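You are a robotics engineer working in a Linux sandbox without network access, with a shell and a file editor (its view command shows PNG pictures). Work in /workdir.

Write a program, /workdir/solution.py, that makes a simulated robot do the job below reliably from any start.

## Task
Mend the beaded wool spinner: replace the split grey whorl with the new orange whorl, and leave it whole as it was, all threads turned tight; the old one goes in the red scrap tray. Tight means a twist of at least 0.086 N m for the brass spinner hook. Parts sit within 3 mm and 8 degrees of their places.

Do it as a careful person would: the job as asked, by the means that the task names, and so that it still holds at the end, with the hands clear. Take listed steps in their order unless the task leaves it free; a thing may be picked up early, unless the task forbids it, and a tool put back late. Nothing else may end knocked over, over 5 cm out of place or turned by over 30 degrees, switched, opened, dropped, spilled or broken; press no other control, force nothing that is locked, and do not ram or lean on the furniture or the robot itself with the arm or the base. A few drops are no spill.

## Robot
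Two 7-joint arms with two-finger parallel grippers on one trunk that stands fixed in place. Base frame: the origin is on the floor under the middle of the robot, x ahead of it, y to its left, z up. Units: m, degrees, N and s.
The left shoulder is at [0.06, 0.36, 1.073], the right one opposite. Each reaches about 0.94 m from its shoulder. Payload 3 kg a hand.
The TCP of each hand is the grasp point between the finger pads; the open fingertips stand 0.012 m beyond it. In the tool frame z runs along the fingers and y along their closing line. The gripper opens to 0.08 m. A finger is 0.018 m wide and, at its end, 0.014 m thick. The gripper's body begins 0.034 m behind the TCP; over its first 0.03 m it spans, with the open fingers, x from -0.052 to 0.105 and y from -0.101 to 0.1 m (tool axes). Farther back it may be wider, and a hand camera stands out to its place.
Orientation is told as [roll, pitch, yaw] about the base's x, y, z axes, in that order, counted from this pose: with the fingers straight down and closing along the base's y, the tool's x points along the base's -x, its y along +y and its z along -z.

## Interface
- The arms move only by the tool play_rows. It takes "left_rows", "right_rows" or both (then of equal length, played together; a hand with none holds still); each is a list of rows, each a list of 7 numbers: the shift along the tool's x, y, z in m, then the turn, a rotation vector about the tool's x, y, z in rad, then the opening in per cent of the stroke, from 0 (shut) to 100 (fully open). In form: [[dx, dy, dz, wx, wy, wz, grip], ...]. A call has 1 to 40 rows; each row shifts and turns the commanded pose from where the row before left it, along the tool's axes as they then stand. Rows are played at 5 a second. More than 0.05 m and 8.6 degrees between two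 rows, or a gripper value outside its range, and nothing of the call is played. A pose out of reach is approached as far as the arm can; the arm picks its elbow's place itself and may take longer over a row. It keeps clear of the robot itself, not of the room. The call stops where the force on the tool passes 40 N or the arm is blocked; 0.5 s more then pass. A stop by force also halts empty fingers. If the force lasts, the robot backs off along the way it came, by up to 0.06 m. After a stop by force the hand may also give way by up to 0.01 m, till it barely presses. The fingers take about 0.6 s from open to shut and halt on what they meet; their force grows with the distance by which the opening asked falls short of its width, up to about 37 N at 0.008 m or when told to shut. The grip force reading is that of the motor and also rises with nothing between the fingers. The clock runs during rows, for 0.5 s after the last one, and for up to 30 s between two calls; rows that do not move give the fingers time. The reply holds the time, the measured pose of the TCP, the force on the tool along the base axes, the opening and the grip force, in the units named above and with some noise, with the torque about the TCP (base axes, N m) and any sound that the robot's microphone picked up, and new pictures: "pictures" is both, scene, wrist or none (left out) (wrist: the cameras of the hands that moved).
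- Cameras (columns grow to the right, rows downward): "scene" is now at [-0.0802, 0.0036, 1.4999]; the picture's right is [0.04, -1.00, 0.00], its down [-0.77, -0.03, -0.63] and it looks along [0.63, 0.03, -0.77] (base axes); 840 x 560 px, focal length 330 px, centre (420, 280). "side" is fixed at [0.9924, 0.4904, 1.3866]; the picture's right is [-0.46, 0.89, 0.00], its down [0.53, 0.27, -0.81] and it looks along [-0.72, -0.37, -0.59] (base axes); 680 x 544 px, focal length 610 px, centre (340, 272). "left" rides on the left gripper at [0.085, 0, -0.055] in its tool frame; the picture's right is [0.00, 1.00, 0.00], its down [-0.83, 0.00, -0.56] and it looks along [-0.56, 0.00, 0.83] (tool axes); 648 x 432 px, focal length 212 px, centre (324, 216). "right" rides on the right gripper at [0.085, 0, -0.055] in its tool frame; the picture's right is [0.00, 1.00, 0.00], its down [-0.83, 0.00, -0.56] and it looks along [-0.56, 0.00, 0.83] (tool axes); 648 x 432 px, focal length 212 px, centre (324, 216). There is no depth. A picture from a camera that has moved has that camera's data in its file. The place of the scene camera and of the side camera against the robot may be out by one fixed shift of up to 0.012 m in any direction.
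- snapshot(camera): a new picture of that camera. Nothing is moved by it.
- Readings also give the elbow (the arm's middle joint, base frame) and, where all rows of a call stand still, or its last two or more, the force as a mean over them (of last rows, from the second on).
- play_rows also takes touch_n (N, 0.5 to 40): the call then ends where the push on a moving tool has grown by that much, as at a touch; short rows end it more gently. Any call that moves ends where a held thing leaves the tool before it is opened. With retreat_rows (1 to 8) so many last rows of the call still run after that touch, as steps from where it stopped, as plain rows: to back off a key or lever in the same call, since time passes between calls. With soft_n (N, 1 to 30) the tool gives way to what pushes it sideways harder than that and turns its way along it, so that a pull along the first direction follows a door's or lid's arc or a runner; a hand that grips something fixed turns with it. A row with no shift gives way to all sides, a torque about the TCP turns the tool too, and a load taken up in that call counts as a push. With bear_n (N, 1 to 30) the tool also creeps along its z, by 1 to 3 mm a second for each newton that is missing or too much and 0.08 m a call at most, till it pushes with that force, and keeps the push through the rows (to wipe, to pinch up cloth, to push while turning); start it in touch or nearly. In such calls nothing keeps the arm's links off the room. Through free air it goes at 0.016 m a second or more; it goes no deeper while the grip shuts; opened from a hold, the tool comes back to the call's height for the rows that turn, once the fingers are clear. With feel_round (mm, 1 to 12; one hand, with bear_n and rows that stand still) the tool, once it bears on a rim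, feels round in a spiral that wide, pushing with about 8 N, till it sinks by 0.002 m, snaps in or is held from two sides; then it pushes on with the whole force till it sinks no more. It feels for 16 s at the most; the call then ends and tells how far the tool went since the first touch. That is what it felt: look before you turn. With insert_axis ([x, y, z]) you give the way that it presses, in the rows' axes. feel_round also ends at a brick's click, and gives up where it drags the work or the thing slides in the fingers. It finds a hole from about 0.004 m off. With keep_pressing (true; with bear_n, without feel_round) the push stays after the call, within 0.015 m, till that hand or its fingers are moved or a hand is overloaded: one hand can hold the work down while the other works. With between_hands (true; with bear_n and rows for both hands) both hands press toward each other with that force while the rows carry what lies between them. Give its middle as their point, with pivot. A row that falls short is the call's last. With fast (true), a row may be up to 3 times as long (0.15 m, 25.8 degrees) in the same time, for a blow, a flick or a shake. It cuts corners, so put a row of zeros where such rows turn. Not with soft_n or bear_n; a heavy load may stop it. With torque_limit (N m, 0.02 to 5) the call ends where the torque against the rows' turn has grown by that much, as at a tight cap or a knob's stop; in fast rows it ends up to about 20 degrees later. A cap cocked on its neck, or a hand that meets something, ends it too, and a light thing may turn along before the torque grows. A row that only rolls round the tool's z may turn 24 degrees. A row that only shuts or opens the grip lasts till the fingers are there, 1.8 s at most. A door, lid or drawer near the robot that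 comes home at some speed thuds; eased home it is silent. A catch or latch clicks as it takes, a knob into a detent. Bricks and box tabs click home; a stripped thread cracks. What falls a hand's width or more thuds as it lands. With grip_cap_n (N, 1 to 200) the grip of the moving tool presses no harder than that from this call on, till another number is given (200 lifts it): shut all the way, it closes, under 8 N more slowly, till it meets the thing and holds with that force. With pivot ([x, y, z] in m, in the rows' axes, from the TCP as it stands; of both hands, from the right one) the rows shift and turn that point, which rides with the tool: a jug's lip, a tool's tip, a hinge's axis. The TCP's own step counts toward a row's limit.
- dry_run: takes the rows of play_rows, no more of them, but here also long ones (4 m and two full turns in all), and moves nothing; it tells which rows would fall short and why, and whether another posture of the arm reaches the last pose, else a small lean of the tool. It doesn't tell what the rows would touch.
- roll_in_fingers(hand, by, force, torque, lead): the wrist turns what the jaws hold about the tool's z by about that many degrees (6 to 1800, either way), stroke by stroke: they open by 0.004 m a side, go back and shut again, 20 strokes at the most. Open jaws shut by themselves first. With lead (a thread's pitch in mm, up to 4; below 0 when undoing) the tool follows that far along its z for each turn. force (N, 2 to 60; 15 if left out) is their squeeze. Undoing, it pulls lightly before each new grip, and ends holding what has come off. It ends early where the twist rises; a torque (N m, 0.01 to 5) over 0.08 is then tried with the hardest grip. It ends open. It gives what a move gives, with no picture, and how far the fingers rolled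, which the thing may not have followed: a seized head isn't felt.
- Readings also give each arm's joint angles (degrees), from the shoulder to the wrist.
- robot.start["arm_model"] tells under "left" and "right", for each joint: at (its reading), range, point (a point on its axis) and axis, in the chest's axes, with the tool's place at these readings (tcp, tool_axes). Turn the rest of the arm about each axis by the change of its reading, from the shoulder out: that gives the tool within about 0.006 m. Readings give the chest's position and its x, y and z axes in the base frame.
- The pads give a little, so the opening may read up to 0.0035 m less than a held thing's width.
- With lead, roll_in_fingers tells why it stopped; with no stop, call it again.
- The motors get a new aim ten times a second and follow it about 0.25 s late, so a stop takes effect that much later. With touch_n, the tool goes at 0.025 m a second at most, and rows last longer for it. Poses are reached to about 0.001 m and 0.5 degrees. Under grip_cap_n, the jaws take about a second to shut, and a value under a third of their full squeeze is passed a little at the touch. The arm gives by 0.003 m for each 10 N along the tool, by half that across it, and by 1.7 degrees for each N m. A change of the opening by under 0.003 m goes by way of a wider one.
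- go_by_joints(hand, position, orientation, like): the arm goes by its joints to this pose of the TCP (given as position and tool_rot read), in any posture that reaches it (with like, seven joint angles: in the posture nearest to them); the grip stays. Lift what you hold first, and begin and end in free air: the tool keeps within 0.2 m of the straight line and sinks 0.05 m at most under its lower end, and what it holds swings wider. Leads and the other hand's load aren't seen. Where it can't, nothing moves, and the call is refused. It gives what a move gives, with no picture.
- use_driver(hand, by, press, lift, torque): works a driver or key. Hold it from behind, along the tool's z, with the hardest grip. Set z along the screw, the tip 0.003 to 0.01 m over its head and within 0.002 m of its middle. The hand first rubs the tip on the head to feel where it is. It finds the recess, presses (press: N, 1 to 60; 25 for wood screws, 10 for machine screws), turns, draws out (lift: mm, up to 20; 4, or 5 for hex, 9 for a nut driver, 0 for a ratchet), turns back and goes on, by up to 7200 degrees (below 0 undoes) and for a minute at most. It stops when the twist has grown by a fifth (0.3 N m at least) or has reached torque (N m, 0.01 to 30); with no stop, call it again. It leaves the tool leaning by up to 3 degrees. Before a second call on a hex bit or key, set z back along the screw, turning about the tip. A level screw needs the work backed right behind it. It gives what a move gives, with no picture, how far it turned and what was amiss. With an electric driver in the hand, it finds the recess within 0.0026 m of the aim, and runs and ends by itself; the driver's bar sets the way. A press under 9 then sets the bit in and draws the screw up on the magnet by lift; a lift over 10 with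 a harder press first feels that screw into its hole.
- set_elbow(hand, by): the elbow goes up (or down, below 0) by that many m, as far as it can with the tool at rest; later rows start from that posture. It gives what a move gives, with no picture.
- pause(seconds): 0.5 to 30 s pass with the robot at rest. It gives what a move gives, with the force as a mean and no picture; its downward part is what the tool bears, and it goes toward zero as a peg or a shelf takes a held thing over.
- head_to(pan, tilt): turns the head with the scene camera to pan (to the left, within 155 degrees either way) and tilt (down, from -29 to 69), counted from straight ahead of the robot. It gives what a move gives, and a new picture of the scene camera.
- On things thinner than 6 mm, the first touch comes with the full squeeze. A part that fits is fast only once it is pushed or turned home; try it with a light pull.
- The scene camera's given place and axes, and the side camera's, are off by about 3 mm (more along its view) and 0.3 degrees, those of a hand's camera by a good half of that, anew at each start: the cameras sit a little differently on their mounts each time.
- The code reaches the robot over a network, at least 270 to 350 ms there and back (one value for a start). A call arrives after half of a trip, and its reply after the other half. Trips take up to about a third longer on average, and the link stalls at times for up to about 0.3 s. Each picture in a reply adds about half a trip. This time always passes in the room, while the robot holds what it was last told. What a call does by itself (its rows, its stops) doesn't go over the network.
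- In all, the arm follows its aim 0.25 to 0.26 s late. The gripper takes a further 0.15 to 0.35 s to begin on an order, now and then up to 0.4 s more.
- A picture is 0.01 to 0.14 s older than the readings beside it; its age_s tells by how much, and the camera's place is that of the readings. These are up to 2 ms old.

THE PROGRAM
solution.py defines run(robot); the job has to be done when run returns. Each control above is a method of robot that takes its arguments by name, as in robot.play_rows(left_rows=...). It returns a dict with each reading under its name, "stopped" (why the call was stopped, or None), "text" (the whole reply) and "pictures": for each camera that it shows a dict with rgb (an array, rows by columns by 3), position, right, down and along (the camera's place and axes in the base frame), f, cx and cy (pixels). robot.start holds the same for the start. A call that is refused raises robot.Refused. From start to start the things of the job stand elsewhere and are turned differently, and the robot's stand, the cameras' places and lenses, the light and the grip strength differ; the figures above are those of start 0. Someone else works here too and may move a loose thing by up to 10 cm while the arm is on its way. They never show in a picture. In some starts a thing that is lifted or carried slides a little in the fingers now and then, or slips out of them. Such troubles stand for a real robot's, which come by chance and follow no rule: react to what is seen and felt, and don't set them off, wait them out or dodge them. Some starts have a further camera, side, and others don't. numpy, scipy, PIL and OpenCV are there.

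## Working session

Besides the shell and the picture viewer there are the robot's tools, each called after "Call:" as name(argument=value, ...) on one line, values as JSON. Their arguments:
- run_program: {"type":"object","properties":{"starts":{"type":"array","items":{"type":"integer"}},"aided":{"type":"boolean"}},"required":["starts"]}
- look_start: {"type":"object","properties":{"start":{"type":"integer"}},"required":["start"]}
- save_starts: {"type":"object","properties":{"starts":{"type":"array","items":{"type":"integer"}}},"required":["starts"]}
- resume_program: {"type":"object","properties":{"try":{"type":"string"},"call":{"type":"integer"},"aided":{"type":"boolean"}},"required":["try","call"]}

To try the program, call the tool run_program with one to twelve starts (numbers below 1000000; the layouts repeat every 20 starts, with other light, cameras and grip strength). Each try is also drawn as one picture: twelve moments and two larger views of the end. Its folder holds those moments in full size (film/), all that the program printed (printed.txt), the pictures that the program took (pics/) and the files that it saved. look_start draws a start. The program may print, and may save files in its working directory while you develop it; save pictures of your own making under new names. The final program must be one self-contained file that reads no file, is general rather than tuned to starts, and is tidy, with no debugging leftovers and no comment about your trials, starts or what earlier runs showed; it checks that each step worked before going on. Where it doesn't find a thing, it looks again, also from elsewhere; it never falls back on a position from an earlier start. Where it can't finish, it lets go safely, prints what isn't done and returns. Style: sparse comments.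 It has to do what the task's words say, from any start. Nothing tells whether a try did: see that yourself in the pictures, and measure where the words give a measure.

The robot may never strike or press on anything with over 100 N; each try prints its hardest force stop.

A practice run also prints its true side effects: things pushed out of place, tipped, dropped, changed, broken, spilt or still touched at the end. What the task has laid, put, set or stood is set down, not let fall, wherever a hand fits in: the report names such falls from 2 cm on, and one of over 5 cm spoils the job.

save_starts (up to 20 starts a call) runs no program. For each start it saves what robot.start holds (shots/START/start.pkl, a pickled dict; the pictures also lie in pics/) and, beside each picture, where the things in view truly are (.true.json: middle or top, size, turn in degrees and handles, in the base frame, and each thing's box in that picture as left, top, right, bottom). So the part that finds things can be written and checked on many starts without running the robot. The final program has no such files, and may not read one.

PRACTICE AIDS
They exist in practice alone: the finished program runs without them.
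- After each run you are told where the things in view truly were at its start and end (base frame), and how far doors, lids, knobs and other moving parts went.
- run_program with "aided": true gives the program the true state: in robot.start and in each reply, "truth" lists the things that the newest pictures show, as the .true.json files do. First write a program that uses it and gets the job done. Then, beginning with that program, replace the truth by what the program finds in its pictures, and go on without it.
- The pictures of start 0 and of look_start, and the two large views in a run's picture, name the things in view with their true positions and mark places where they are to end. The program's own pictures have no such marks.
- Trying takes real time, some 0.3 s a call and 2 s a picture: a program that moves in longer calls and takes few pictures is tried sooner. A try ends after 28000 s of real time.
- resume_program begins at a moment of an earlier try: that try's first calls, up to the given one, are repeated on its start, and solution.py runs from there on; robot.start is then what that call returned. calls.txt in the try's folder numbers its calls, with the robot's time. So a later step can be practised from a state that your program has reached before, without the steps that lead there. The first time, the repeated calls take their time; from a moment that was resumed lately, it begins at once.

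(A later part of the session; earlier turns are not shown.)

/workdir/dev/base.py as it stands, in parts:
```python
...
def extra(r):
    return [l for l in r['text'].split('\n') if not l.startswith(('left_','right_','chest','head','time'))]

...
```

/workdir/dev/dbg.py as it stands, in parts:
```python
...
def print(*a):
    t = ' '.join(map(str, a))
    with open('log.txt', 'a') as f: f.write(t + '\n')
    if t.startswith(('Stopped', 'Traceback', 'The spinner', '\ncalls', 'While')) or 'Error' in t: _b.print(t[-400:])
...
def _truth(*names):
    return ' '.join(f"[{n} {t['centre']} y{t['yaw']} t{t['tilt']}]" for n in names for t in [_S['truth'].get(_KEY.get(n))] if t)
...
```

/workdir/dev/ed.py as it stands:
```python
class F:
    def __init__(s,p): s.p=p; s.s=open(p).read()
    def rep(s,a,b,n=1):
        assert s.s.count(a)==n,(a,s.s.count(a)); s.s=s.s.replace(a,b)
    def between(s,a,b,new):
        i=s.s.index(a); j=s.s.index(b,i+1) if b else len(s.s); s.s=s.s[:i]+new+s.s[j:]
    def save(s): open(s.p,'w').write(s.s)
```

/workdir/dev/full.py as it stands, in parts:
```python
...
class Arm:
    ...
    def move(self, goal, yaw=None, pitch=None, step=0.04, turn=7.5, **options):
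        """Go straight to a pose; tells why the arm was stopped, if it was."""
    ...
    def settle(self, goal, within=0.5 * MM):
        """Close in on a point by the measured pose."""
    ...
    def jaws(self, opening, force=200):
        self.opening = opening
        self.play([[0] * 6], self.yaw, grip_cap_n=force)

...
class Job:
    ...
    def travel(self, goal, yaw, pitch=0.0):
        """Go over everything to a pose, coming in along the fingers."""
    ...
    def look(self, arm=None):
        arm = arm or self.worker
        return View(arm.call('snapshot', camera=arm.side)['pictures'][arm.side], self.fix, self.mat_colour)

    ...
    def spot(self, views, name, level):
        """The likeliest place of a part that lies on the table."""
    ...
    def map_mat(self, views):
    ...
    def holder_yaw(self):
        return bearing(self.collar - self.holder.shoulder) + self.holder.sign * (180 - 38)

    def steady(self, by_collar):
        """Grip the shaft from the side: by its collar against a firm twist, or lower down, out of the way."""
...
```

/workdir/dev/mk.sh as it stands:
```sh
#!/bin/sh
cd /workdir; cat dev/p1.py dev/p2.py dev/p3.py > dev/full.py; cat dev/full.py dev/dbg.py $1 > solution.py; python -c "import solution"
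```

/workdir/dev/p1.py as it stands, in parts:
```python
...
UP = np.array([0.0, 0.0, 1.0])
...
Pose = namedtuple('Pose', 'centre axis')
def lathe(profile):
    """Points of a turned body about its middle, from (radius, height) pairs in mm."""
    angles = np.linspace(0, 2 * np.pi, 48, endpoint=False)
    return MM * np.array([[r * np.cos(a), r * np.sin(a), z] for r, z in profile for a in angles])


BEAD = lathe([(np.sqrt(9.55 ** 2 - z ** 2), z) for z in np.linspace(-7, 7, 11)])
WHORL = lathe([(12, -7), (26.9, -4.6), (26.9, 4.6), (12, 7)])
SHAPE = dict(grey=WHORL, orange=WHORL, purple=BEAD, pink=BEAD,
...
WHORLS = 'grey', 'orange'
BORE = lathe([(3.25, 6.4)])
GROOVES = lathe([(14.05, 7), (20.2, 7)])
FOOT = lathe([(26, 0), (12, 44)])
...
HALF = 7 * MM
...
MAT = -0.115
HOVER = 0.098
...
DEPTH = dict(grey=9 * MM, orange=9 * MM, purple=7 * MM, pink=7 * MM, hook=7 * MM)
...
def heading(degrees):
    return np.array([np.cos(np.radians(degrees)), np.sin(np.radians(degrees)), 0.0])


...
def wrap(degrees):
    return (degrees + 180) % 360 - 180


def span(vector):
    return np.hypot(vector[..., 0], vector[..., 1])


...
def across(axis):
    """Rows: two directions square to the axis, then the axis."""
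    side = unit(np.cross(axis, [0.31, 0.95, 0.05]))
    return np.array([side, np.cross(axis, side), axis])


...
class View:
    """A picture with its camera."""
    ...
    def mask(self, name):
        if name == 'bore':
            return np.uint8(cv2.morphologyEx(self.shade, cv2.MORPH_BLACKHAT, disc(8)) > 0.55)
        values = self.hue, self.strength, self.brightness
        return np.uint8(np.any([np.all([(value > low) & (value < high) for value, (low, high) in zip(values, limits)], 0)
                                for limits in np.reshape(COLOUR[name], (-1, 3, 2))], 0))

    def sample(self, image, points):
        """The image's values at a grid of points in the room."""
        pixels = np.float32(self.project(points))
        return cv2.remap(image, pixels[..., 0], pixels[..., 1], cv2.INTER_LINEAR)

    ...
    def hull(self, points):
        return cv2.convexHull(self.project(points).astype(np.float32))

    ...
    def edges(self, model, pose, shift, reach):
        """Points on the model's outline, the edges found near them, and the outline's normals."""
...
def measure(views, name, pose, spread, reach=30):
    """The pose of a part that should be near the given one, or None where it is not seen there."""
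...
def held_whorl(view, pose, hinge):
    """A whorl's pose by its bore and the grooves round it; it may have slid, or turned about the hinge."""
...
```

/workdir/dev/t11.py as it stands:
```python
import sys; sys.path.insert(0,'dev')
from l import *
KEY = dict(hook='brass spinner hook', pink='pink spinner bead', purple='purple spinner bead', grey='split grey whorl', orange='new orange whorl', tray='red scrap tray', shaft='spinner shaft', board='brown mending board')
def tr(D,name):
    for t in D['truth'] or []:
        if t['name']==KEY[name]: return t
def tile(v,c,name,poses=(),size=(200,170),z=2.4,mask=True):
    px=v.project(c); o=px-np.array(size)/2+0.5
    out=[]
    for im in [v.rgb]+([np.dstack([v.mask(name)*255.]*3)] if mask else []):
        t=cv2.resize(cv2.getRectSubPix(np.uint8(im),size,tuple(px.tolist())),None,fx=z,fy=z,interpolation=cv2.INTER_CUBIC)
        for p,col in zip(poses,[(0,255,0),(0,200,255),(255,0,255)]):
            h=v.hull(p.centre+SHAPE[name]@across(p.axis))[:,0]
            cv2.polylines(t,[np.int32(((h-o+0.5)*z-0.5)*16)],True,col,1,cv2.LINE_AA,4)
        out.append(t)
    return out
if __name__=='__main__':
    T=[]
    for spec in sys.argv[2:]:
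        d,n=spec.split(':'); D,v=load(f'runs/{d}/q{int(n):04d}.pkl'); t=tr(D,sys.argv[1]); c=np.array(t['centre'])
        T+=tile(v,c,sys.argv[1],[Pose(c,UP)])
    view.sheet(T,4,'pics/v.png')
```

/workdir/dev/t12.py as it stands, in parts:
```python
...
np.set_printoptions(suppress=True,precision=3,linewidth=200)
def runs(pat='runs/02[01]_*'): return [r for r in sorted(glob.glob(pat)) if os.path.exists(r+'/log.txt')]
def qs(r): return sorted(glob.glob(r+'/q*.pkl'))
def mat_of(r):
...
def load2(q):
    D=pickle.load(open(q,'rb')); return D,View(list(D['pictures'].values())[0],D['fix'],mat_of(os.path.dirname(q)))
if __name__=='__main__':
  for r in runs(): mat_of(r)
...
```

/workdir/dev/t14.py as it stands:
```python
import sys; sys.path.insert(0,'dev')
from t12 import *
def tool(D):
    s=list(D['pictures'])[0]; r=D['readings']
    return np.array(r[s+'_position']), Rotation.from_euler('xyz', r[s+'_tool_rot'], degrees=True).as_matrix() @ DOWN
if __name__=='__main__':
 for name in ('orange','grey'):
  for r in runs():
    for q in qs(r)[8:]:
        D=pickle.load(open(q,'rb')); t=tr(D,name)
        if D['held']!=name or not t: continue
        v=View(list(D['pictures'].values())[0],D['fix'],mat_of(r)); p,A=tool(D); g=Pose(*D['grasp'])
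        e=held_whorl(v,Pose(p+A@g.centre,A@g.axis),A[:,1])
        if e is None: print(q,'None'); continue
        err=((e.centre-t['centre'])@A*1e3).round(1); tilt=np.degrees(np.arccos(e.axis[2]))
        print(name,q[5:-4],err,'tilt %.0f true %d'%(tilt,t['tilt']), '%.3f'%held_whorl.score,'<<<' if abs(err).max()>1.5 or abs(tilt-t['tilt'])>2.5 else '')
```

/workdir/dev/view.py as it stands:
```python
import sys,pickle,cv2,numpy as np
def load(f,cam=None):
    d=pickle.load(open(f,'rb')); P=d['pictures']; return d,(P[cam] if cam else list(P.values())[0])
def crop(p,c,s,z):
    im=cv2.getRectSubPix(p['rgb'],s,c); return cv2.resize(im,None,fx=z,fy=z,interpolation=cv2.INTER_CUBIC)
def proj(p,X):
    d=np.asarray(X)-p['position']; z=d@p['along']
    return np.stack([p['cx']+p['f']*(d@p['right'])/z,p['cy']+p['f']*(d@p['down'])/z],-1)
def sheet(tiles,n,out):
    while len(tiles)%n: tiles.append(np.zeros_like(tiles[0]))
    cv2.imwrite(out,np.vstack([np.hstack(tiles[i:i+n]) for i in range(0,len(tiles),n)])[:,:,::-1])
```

```bash
cd /workdir; cat > dev/t15.py <<'E'
import sys; sys.path.insert(0,'dev')
from t12 import *
def surveys(r):
    L=open(r+'/log.txt').read(); Q=qs(r)
    for n in re.findall(r'#(\d+) survey',L):
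        q=f'{r}/q{int(n):04d}.pkl'; i=Q.index(q); yield Q[i-1],q
def job(D,r):
    j=Job.__new__(Job); j.collar=D['collar']; j.fix=D['fix']; j.mat_colour=mat_of(r); j.loose={}; j.held=D['held']; j.tray=None; j.rim=[]; return j
if __name__=='__main__':
  from collections import Counter
  C=Counter()
  for r in runs():
    out=[]
    for a,b in surveys(r):
        (Da,va),(D,vb)=load2(a),load2(b); j=job(D,r)
        for n in DEPTH:
            t=tr(D,n) or tr(Da,n)
            if not t or t['centre'][2]>0.79: continue
            p=j.spot([va,vb],n,j.collar[2]+MAT+HALF)
            k='none' if p is None else 'ok' if span(p.centre-t['centre'])<0.012 else 'wrong'
            C[n,k]+=1
            if k!='ok': print(b[5:-4],n,k,t['centre'],t['tilt'],p and p.centre)
        j.map_mat([va,vb]); out.append(len(j.free_spots))
    print(r,min(out),int(np.median(out)))
  print(C)
E
python dev/t15.py > /tmp/o.txt; cut -c1-130 /tmp/o.txt | head -70; tail -1 /tmp/o.txt
```

```text
020_start40/q0187 hook wrong [0.499, 0.013, 0.763] 0 [ 0.493 -0.002  0.755]
020_start40/q0370 grey none [0.622, 0.161, 0.759] 0 None
runs/020_start40 180 265
020_start52/q0347 grey none [0.611, -0.146, 0.759] 0 None
020_start52/q0567 grey none [0.611, -0.144, 0.759] 0 None
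runs/020_start52 202 258
020_start58/q0216 grey wrong [0.776, 0.058, 0.759] 0 [0.788 0.063 0.755]
020_start58/q0333 grey none [0.775, 0.058, 0.759] 0 None
runs/020_start58 223 290
021_start43/q0251 grey none [0.658, 0.056, 0.759] 0 None
021_start43/q0287 grey none [0.658, 0.056, 0.759] 0 None
runs/021_start43 188 259
021_start46/q0344 hook wrong [0.529, -0.095, 0.763] 0 [ 0.511 -0.099  0.755]
runs/021_start46 140 211
021_start48/q0281 orange wrong [0.548, -0.006, 0.755] 0 [0.555 0.008 0.755]
021_start48/q0327 grey none [0.668, 0.034, 0.759] 0 None
021_start48/q0660 grey none [0.668, 0.033, 0.759] 0 None
021_start48/q0691 grey none [0.668, 0.033, 0.759] 0 None
runs/021_start48 210 253
021_start49/q0363 grey none [0.694, 0.022, 0.759] 0 None
runs/021_start49 195 265
021_start50/q0242 grey none [0.694, 0.163, 0.759] 0 None
021_start50/q0276 grey none [0.694, 0.163, 0.759] 0 None
021_start50/q0276 hook wrong [0.625, 0.21, 0.763] 0 [0.64  0.217 0.754]
021_start50/q0308 grey none [0.694, 0.163, 0.759] 0 None
021_start50/q0341 grey none [0.694, 0.163, 0.759] 0 None
runs/021_start50 177 246
021_start51/q0234 grey none [0.664, 0.171, 0.759] 0 None
021_start51/q0238 grey none [0.664, 0.171, 0.759] 0 None
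021_start51/q0333 grey none [0.667, 0.177, 0.759] 0 None
021_start51/q0365 grey none [0.667, 0.177, 0.759] 0 None
021_start51/q0521 grey none [0.667, 0.177, 0.759] 0 None
runs/021_start51 203 235
runs/021_start55 267 282
021_start57/q0170 hook wrong [0.607, -0.022, 0.763] 0 [ 0.624 -0.048  0.755]
021_start57/q0230 grey none [0.731, 0.129, 0.759] 0 None
021_start57/q0378 hook wrong [0.608, -0.02, 0.763] 0 [ 0.604 -0.049  0.755]
runs/021_start57 123 225
runs/021_start59 228 237
runs/021_start64 135 257
021_start65/q0217 grey none [0.692, 0.09, 0.759] 0 None
021_start65/q0269 grey none [0.692, 0.09, 0.759] 0 None
021_start65/q0302 grey none [0.692, 0.09, 0.759] 0 None
021_start65/q0338 grey none [0.692, 0.09, 0.759] 0 None
021_start65/q0507 grey none [0.691, 0.089, 0.759] 0 None
runs/021_start65 185 251
021_start74/q0194 hook wrong [0.565, -0.056, 0.763] 0 [ 0.587 -0.075  0.755]
021_start74/q0451 grey none [0.693, 0.091, 0.759] 0 None
021_start74/q0556 grey none [0.693, 0.091, 0.759] 0 None
runs/021_start74 144 240
Counter({('hook', 'ok'): 162, ('orange', 'ok'): 152, ('pink', 'ok'): 116, ('grey', 'ok'): 92, ('purple', 'ok'): 89, ('grey', 'none
Counter({('hook', 'ok'): 162, ('orange', 'ok'): 152, ('pink', 'ok'): 116, ('grey', 'ok'): 92, ('purple', 'ok'): 89, ('grey', 'none'): 27, ('hook', 'wrong'): 6, ('grey', 'wrong'): 1, ('orange', 'wrong'): 1})
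```

```bash
cd /workdir; cat > dev/t16.py <<'E'
import sys; sys.path.insert(0,'dev')
from t15 import *
for r in runs():
    out=[]
    for a,b in surveys(r):
        (Da,va),(D,vb)=load2(a),load2(b); self=job(D,r); views=[va,vb]
        cell = 0.002
        steps = np.arange(-0.2, 0.2, cell)
        grid = self.collar + np.stack([*np.meshgrid(steps, steps), np.full((len(steps),) * 2, MAT)], -1)
        bare = np.uint8(np.max([view.sample(np.float32(cv2.medianBlur(view.mask('mat'), 3)), grid) for view in views], 0) > 0.5)
        _, patches = cv2.connectedComponents(bare, connectivity=4)
        near = patches[(span(grid - self.collar) < 0.07) & (bare > 0)]
        mat=patches == np.bincount(near, minlength=2)[1:].argmax() + 1
        c,s,ang=cv2.minAreaRect(np.float32(grid[mat][:,:2]))
        if s[0]<s[1]: s=s[::-1]; ang+=90
        t=tr(D,'board') or tr(Da,'board')
        out.append([*(np.array(c)-t['centre'][:2])*1e3,*np.array(s)*1e3,wrap(2*(ang-t['yaw']))/2,(D['collar']-t['centre'])@heading(t['yaw'])*1e3,(D['collar']-t['centre'])@heading(t['yaw']+90)*1e3])
    out=np.array(out); print(r[5:],np.median(out,0).round(0),out.min(0)[:5].round(0),out.max(0)[:5].round(0))
print(t)
E
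python dev/t16.py
```

```text
020_start40 [ -0.  -0. 287. 176.   0.   6.  -0.] [ -1.  -2. 286. 175.   0.] [  1.   1. 288. 178.   0.]
020_start52 [  0.   1. 288. 178.   0.   5.  -0.] [ -0.   0. 235. 178.  -0.] [ 19.  20. 290. 180.   0.]
020_start58 [ -1.   1. 286. 176.   0.   5.  -1.] [ -1.  -3. 280. 176.   0.] [ -0.   1. 288. 176.   0.]
021_start43 [ -1.   0. 288. 177.  -0.   5.  -1.] [ -1.  -0. 288. 177.  -1.] [  0.   2. 289. 179.   0.]
021_start46 [  1.   0. 288. 180.   0.   5.   1.] [  0.  -1. 288. 178.   0.] [  2.   1. 291. 180.   1.]
021_start48 [  1.   0. 288. 178.   0.   5.   0.] [ -3.  -4. 269. 177.  -0.] [  7.   8. 290. 180.   0.]
021_start49 [  0.  -1. 291. 180.   0.   6.   0.] [ -1.  -2. 288. 178.  -0.] [  1.  -1. 291. 181.   0.]
021_start50 [ -0.   1. 288. 178.   0.   5.  -1.] [ -0.   1. 288. 178.  -0.] [  0.   1. 290. 180.   0.]
021_start51 [  1.   1. 288. 178.  -0.   4.   0.] [  1.  -0. 288. 177.  -0.] [  2.   1. 290. 179.   0.]
021_start55 [ -1.   1. 288. 178.   0.   5.  -1.] [ -2.  -0. 287. 177.  -0.] [ -0.   2. 290. 180.   0.]
021_start57 [  1.  -1. 288. 178.  -0.   5.   0.] [ -1.  -3. 287. 177.  -1.] [  2.   0. 290. 183.   1.]
021_start59 [ -0.   0. 288. 178.   0.   5.  -0.] [ -1.  -0. 287. 177.   0.] [ -0.   0. 290. 178.   0.]
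021_start64 [  0.   0. 288. 178.   0.   5.   0.] [ -2.  -1. 287. 177.  -0.] [  1.   1. 290. 178.   0.]
021_start65 [  1.  -0. 288. 178.   0.   5.   0.] [ -1.  -1. 287. 177.   0.] [  1.   1. 289. 180.   0.]
021_start74 [  0.  -0. 288. 177.   0.   5.   0.] [ -1.  -2. 287. 175.  -0.] [  1.   1. 288. 179.   0.]
{'name': 'brown mending board', 'centre': [0.606, 0.045, 0.766], 'size': [0.3, 0.19, 0.052], 'yaw': -135.0, 'tilt': 0, 'foot_top_z': [0.74, 0.792]}
```

```bash
cd /workdir; cat > dev/mkres.py <<'E'
import sys
run,call,body=sys.argv[1],int(sys.argv[2]),sys.argv[3]
blob=open(f'runs/{run}/state{call:04d}.pkl','rb').read()
open('/tmp/extra.py','w').write(open(body).read()+f'\nRESUME=({call},{blob!r},exp)\n')
import os; os.system('sh dev/mk.sh /tmp/extra.py')
E
cat > /tmp/x1.py <<'E'

def exp(j):
    h=j.holder; yaw=j.holder_yaw()
    j.travel(j.collar + HOVER * UP, yaw)
    try: j.steady(True)
    except Mishap as m: _b.print('mishap',m)
    def rep(t): _b.print(t, h.position-j.collar, h.pitch, h.width, j.readings[h.side+'_contact_force'], j.readings[h.side+'_finger_force'])
    rep('first'); j.look(h); j.look()
    for dz,dx in ((-0.012,0),(-0.010,0),(-0.009,0),(-0.011,0.003),(-0.011,-0.003)):
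        h.jaws(0.04); g=j.collar+dz*UP+dx*heading(yaw); h.move(g); h.settle(g); rep(f'open {dz} {dx}'); j.look(h)
        h.jaws(0); rep('  shut'); j.look(h); _b.print('  ',_truth('hook','shaft','grey'))
E
python dev/mkres.py 021_start59 25 /tmp/x1.py
```

```text
(no output)
```

Call:
resume_program(try="021_start59", call=25, aided=true)

```text
start 59: the program ran to its end; ended at 93 s after 47 calls; force stops 0; side effects: sp shaft is still touched; picture: runs/022_start59/film.png
truly, at the start (base frame, m): new orange whorl middle [0.645, -0.164, 0.747], turned -82.0 degrees; purple spinner bead middle [0.638, 0.006, 0.884], turned -135.0 degrees; pink spinner bead middle [0.638, 0.006, 0.898], turned -135.0 degrees; brass spinner hook middle [0.638, 0.006, 0.92], turned -135.0 degrees; split grey whorl middle [0.638, 0.006, 0.87], turned -135.0 degrees; red scrap tray inside top [0.674, 0.094, 0.752], turned 125.0 degrees; spinner shaft middle [0.638, 0.006, 0.83], turned -135.0 degrees; red scrap tray middle [0.674, 0.094, 0.759], turned 125.0 degrees; brown mending board middle [0.641, 0.009, 0.766], turned -135.0 degrees; yellow beaded t-shirt middle [0.919, 0.273, 0.762], its own corners (two of the hem, then the upper outer ends) [[0.847, 0.28, 0.756], [0.871, 0.301, 0.741], [0.901, 0.25, 0.741], [0.954, 0.384, 0.741]], the middle of its top edge [0.955, 0.26, 0.744], 23% lying open
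truly, at the end (base frame, m): new orange whorl middle [0.645, -0.164, 0.747], turned -82.0 degrees; purple spinner bead middle [0.637, 0.003, 0.884], turned -154.0 degrees; pink spinner bead middle [0.637, 0.002, 0.898], turned -154.0 degrees; brass spinner hook middle [0.636, 0.002, 0.92], turned -154.0 degrees; split grey whorl middle [0.637, 0.003, 0.87], turned -154.0 degrees; red scrap tray inside top [0.674, 0.094, 0.752], turned 125.0 degrees; spinner shaft middle [0.638, 0.004, 0.83], turned -154.0 degrees; brown mending board middle [0.642, 0.009, 0.766], turned -135.0 degrees; red scrap tray middle [0.674, 0.094, 0.759], turned 125.0 degrees; yellow beaded t-shirt middle [0.919, 0.273, 0.762], its own corners (two of the hem, then the upper outer ends) [[0.847, 0.28, 0.756], [0.871, 0.301, 0.741], [0.901, 0.25, 0.741], [0.954, 0.384, 0.741]], the middle of its top edge [0.955, 0.26, 0.744], 23% lying open
first [ 0.     -0.0002 -0.0123] 96.0 0.0186 [0.0, 0.1, 0.5] 28.7
open -0.012 0 [ 0.0002 -0.0004 -0.0118] 96.0 0.0399 [0.1, 0.1, -0.2] 0.1
  shut [ 0.0001 -0.0004 -0.0118] 96.0 0.0185 [-0.2, -0.4, 0.1] 28.1
   [hook [0.638, 0.005, 0.92] y-135.0 t0] [shaft [0.638, 0.006, 0.83] y-135.0 t0] [grey [0.638, 0.006, 0.87] y-135.0 t0]
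open -0.01 0 [ 0.0001 -0.0005 -0.0099] 96.0 0.0401 [-0.2, -1.0, -0.5] 0.0
  shut [ 0.0001 -0.0004 -0.0099] 96.0 0.019 [-1.0, 0.4, -0.6] 27.8
   [hook [0.638, 0.005, 0.92] y-135.0 t0] [shaft [0.638, 0.006, 0.83] y-135.0 t0] [grey [0.638, 0.005, 0.87] y-135.0 t0]
open -0.009 0 [-0.0003 -0.0005 -0.0089] 96.0 0.04 [0.1, 0.3, -1.0] 0.1
  shut [ 0.0005  0.0001 -0.0089] 96.0 0.019 [0.6, -0.5, 0.1] 28.4
   [hook [0.637, 0.002, 0.92] y-139.0 t2] [shaft [0.638, 0.004, 0.831] y-139.0 t2] [grey [0.638, 0.003, 0.87] y-139.0 t2]
open -0.011 0.003 [-0.001  -0.0035 -0.0109] 96.0 0.0401 [-0.2, 0.2, 0.1] 0.0
  shut [-0.0007 -0.003  -0.0112] 96.0 0.0186 [-0.2, 0.9, -0.2] 28.0
   [hook [0.637, 0.002, 0.92] y-154.0 t2] [shaft [0.638, 0.004, 0.83] y-154.0 t2] [grey [0.637, 0.003, 0.87] y-154.0 t2]
open -0.011 -0.003 [ 0.0011  0.0023 -0.0107] 96.0 0.0398 [-0.1, 0.4, -0.3] 0.1
  shut [ 0.0011  0.0022 -0.0107] 96.0 0.0188 [-0.3, -0.3, 1.1] 28.5
   [hook [0.636, 0.002, 0.92] y-154.0 t2] [shaft [0.638, 0.004, 0.83] y-154.0 t2] [grey [0.637, 0.003, 0.87] y-154.0 t2]

calls 72 pics 12 sim 92.0 real 100
```

```bash
cd /workdir; ls runs/022_start59/q*.pkl | tr '\n' ' '; python - <<'E'
import sys,glob; sys.path.insert(0,'dev')
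import view,numpy as np,cv2
T=[]
for f in sorted(glob.glob('runs/022_start59/q*.pkl'))[:6]:
    D,p=view.load(f); im=view.crop(p,(324.,280.),(200,160),3); cv2.putText(im,f[5:-4],(4,14),0,.45,(255,255,255),1); T.append(im)
view.sheet(T,3,'pics/v.png')
E
grep -B3 -A6 "missed" runs/021_start50/log.txt | cut -c1-200; sed -n 26,42p runs/021_start50/calls.txt | tr '\n' ';'; echo; sed -n 26,42p runs/021_start59/calls.txt | tr '\n' ';'; grep -h "steady() " runs/02[01]*/log.txt | awk '{print $10}' | sort | uniq -c | tr '\n' ';'
```

```text
runs/022_start59/q0033.pkl runs/022_start59/q0034.pkl runs/022_start59/q0038.pkl runs/022_start59/q0040.pkl runs/022_start59/q0044.pkl runs/022_start59/q0046.pkl runs/022_start59/q0054.pkl runs/022_start59/q0056.pkl runs/022_start59/q0064.pkl runs/022_start59/q0066.pkl runs/022_start59/q0070.pkl runs/022_start59/q0072.pkl #21 t31.4 > bring(hook,park,is_off)
  #25 sight(hook) -> P([0.6021 0.1124 0.9107] [0. 0.]) [hook [0.602, 0.112, 0.92] y-135.0 t0] collar [0.6026 0.1125]
#25 t38.8 > unscrew(hook,P([0.6021 0.1124 0.9107] [0. 0.]))
Could not take off the brass hook: the steadying hand missed the shaft. Trying again.
#40 t68.8 > bring(hook,park,is_off)
  #44 sight(hook) -> P([0.5985 0.1113 0.9114] [-0.1  0. ]) [hook [0.599, 0.111, 0.92] y-130.0 t1] collar [0.6019 0.1125]
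#44 t75.7 > unscrew(hook,P([0.5985 0.1113 0.9114] [-0.1  0. ]))
  #55 steady() -> None p [0.6021 0.113  0.8506] w 0.0188 F [0.2, 0.5, 0.5]
  #60 sight(hook,-145.9134) -> P([0.6008 0.1109 0.9112] [-0.  0.]) [hook [0.601, 0.11, 0.92] y-130.0 t1] collar [0.6025 0.1126]
  #67 stroke([0.6008 0.1109 0.9112],-145.9134,90) -> None yaw -55.9 p [0.6008 0.1113 0.9187] w 0.0167 F [0.0, -0.6, -0.2] M [0.01, -0.02, 0.01]
26 43.2 s play_rows;27 44.6 s play_rows;28 48.3 s go_by_joints;29 50.6 s play_rows;30 53.4 s play_rows;31 54.5 s play_rows;32 55.6 s play_rows;33 56.7 s play_rows;34 57.7 s play_rows;35 58.8 s play_rows;36 60.3 s play_rows;37 61.8 s play_rows;38 63.3 s play_rows;39 65.2 s play_rows;40 68.8 s go_by_joints;41 71.9 s play_rows;42 72.3 s snapshot;
26 41.1 s play_rows;27 42.5 s play_rows;28 46.0 s go_by_joints;29 48.2 s play_rows;30 51.0 s play_rows;31 52.1 s play_rows;32 53.2 s play_rows;33 54.2 s play_rows;34 55.3 s play_rows;35 56.3 s play_rows;36 57.9 s play_rows;37 59.5 s play_rows;38 60.9 s play_rows;39 62.7 s play_rows;40 66.2 s go_by_joints;41 69.4 s play_rows;42 69.7 s snapshot;      1 0.0072;      1 0.0076;      1 0.0077;      6 0.0078;      1 0.0079;      5 0.008;      4 0.0081;      1 0.0082;      1 0.0183;      3 0.0187;      5 0.0188;      5 0.0189;      1 0.019;      1 0.0191;      1 ];     18 w;
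```

View /workdir/pics/v.png

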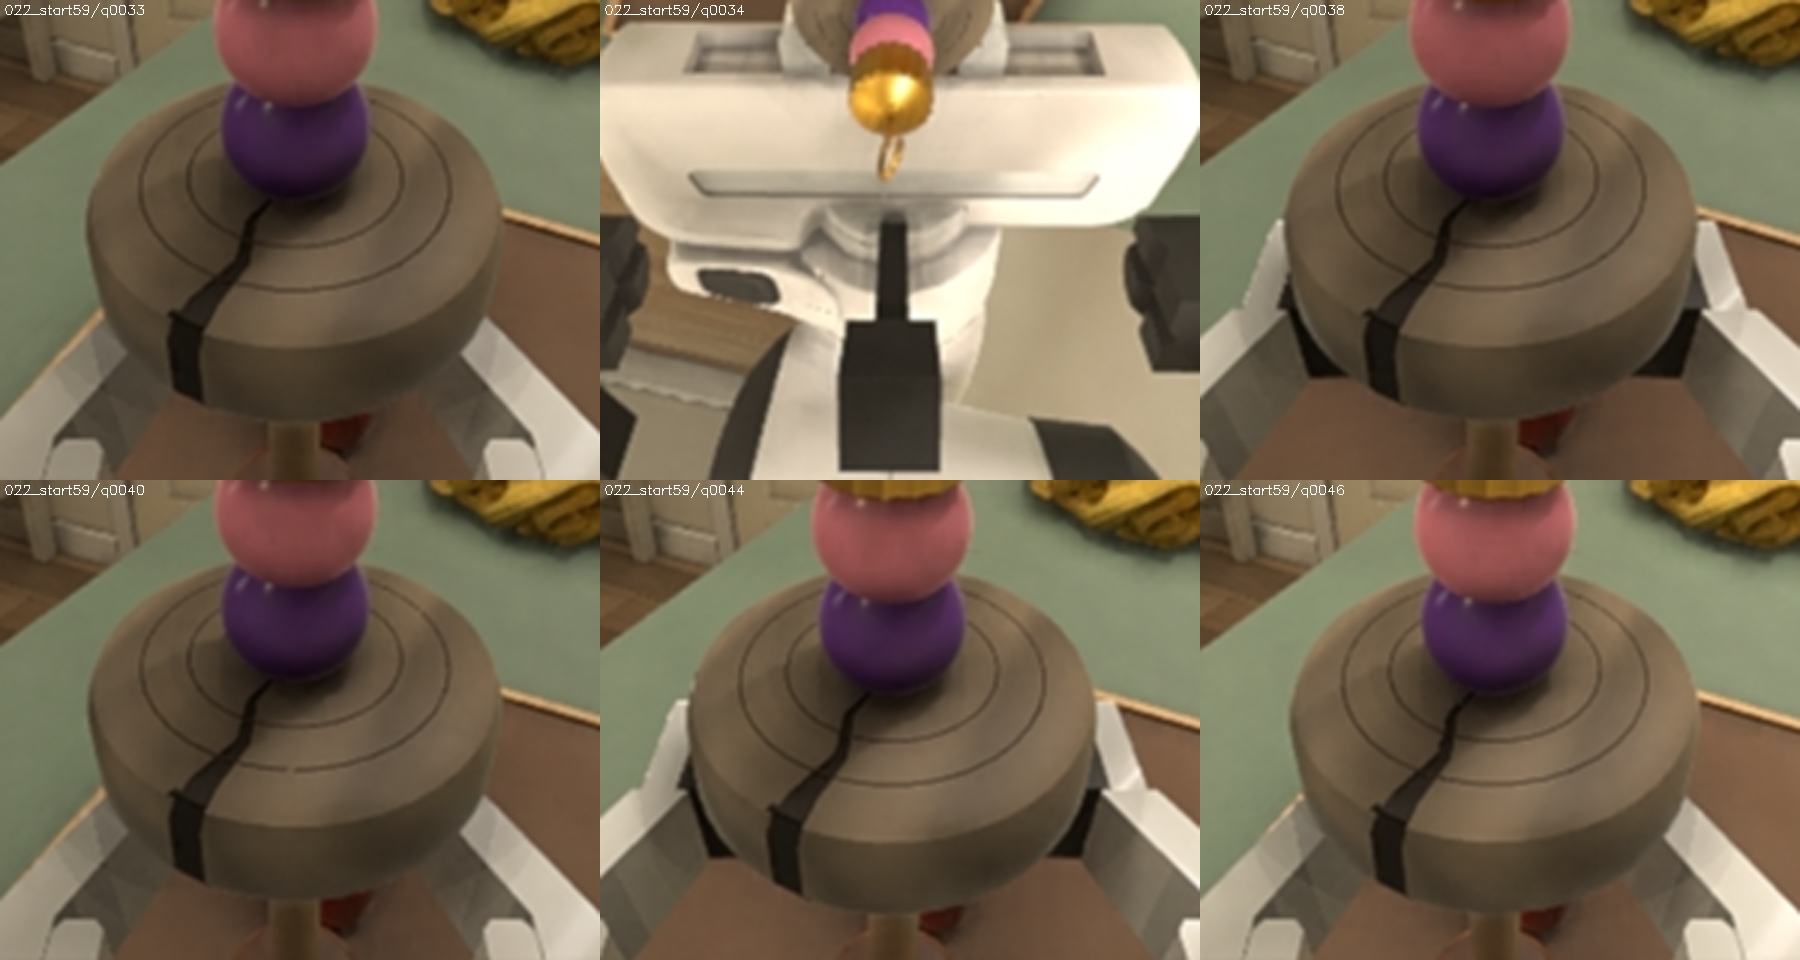

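```bash
cd /workdir; cat > dev/t17.py <<'E'
import sys; sys.path.insert(0,'dev')
from t14 import *
data=[]
for r in runs():
    for q in qs(r)[8:]:
        D=pickle.load(open(q,'rb')); name=D['held']
        if name not in WHORLS: continue
        v=View(list(D['pictures'].values())[0],D['fix'],mat_of(r)); p,A=tool(D); g=Pose(*D['grasp'])
        e=held_whorl(v,Pose(p+A@g.centre,A@g.axis),A[:,1])
        if e is not None and held_whorl.score>0.025: data.append((v,e))
print(len(data))
def shape(x): return lathe([(x[0],x[1]),(x[2],x[3]),(x[4],x[5]),(20.5,7),(12,-7)])
x=np.array([25.5,-5.,26.9,0,26.9,5.5])
for it in range(3):
    E=[v.edges([('w',shape(x))],e,np.zeros(2),3.5) for v,e in data]
    def res(x):
        S=shape(x); out=[]
        for (v,e),(rim,edge,n) in zip(data,E):
            h=v.hull(e.centre+S@across(e.axis)); keep=np.abs(n[:,1])>0.35
            out+=[cv2.pointPolygonTest(h,tuple(p),True) for p in edge[keep].tolist()]
        return np.array(out)
    s=least_squares(res,x,loss='cauchy',f_scale=0.5,diff_step=0.01); x=s.x; print(x,np.median(np.abs(s.fun)))
for y in ([26.9,-4.6,26.9,0,26.9,4.6],[25.5,-5,26.9,0,26.9,5.5],[25,-5,26.9,1,26.9,5.5]): print(y,np.median(np.abs(res(y))))
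E
sed -i 's/lathe(\[(14.05, 7), (20.2, 7)\])/lathe([(14, 7), (20.1, 7)])/' dev/p1.py; sh dev/mk.sh; python dev/t17.py
```

```text
55
[26.496 -5.504 27.507  1.662 26.297  5.771] 0.3112971958635036
[26.543 -5.491 27.592  2.895 26.31   5.761] 0.3170406794000906
[26.314 -5.771 27.266 -2.706 26.315  5.755] 0.3176664436604579
[26.9, -4.6, 26.9, 0, 26.9, 4.6] 0.8627445820498287
[25.5, -5, 26.9, 0, 26.9, 5.5] 1.2822085285236358
[25, -5, 26.9, 1, 26.9, 5.5] 1.450784392537257
```

```bash
cd /workdir; python - <<'E'
import sys; sys.path.insert(0,'dev')
from ed import F
f=F('dev/p1.py')
f.rep("WHORL = lathe([(12, -7), (26.9, -4.6), (26.9, 4.6), (12, 7)])","WHORL = lathe([(20, -7), (26.3, -5.7), (27.1, -2), (27.1, 2), (26.3, 5.7), (20, 7)])")
f.save()
E
sh dev/mk.sh; cat > dev/t18.py <<'E'
import sys; sys.path.insert(0,'dev')
from t14 import *
E={}
for r in runs():
    for q in qs(r)[8:]:
        D=pickle.load(open(q,'rb')); name=D['held']; t=name and tr(D,name)
        if name not in ('pink','purple','hook') or not t: continue
        v=View(list(D['pictures'].values())[0],D['fix'],mat_of(r)); p,A=tool(D); g=Pose(*D['grasp'])
        c=np.array(t['centre'])-(0.008*UP if name=='hook' else 0)
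        pose=Pose(p+A@g.centre,A@g.axis)
        e=measure([v],name,pose,(0.003,0.003,0.003,0.003),reach=25)
        if e is None: print(q,'none'); continue
        E.setdefault((name,t['tilt']>6),[]).append([*((e.centre-c)@A*1e3)[[0,2]],*((pose.centre-c)@A*1e3)[[0,2]]])
for k,e in sorted(E.items()):
    e=np.array(e); print(k,len(e),'mean',e.mean(0).round(2),'sd',e.std(0).round(2),'max',np.abs(e).max(0).round(1))
E
python dev/t18.py
```

```text
('hook', False) 69 mean [ 0.87 -0.48  0.11 -0.73] sd [0.69 0.46 1.15 1.39] max [2.1 1.7 3.6 4.3]
('pink', False) 38 mean [-0.52  0.34 -0.14  0.12] sd [0.92 0.66 0.81 0.64] max [2.1 1.8 1.8 1.6]
('pink', True) 66 mean [-0.04  0.73  0.71  0.66] sd [0.61 0.46 0.44 1.25] max [1.6 1.6 1.5 3.7]
('purple', False) 37 mean [-1.36  0.82 -0.37  0.08] sd [0.95 0.82 0.82 0.8 ] max [3.1 3.1 2.5 1.9]
('purple', True) 3 mean [-1.65  0.51  0.1  -2.38] sd [0.26 0.22 0.27 0.92] max [2.  0.8 0.5 3.1]
```

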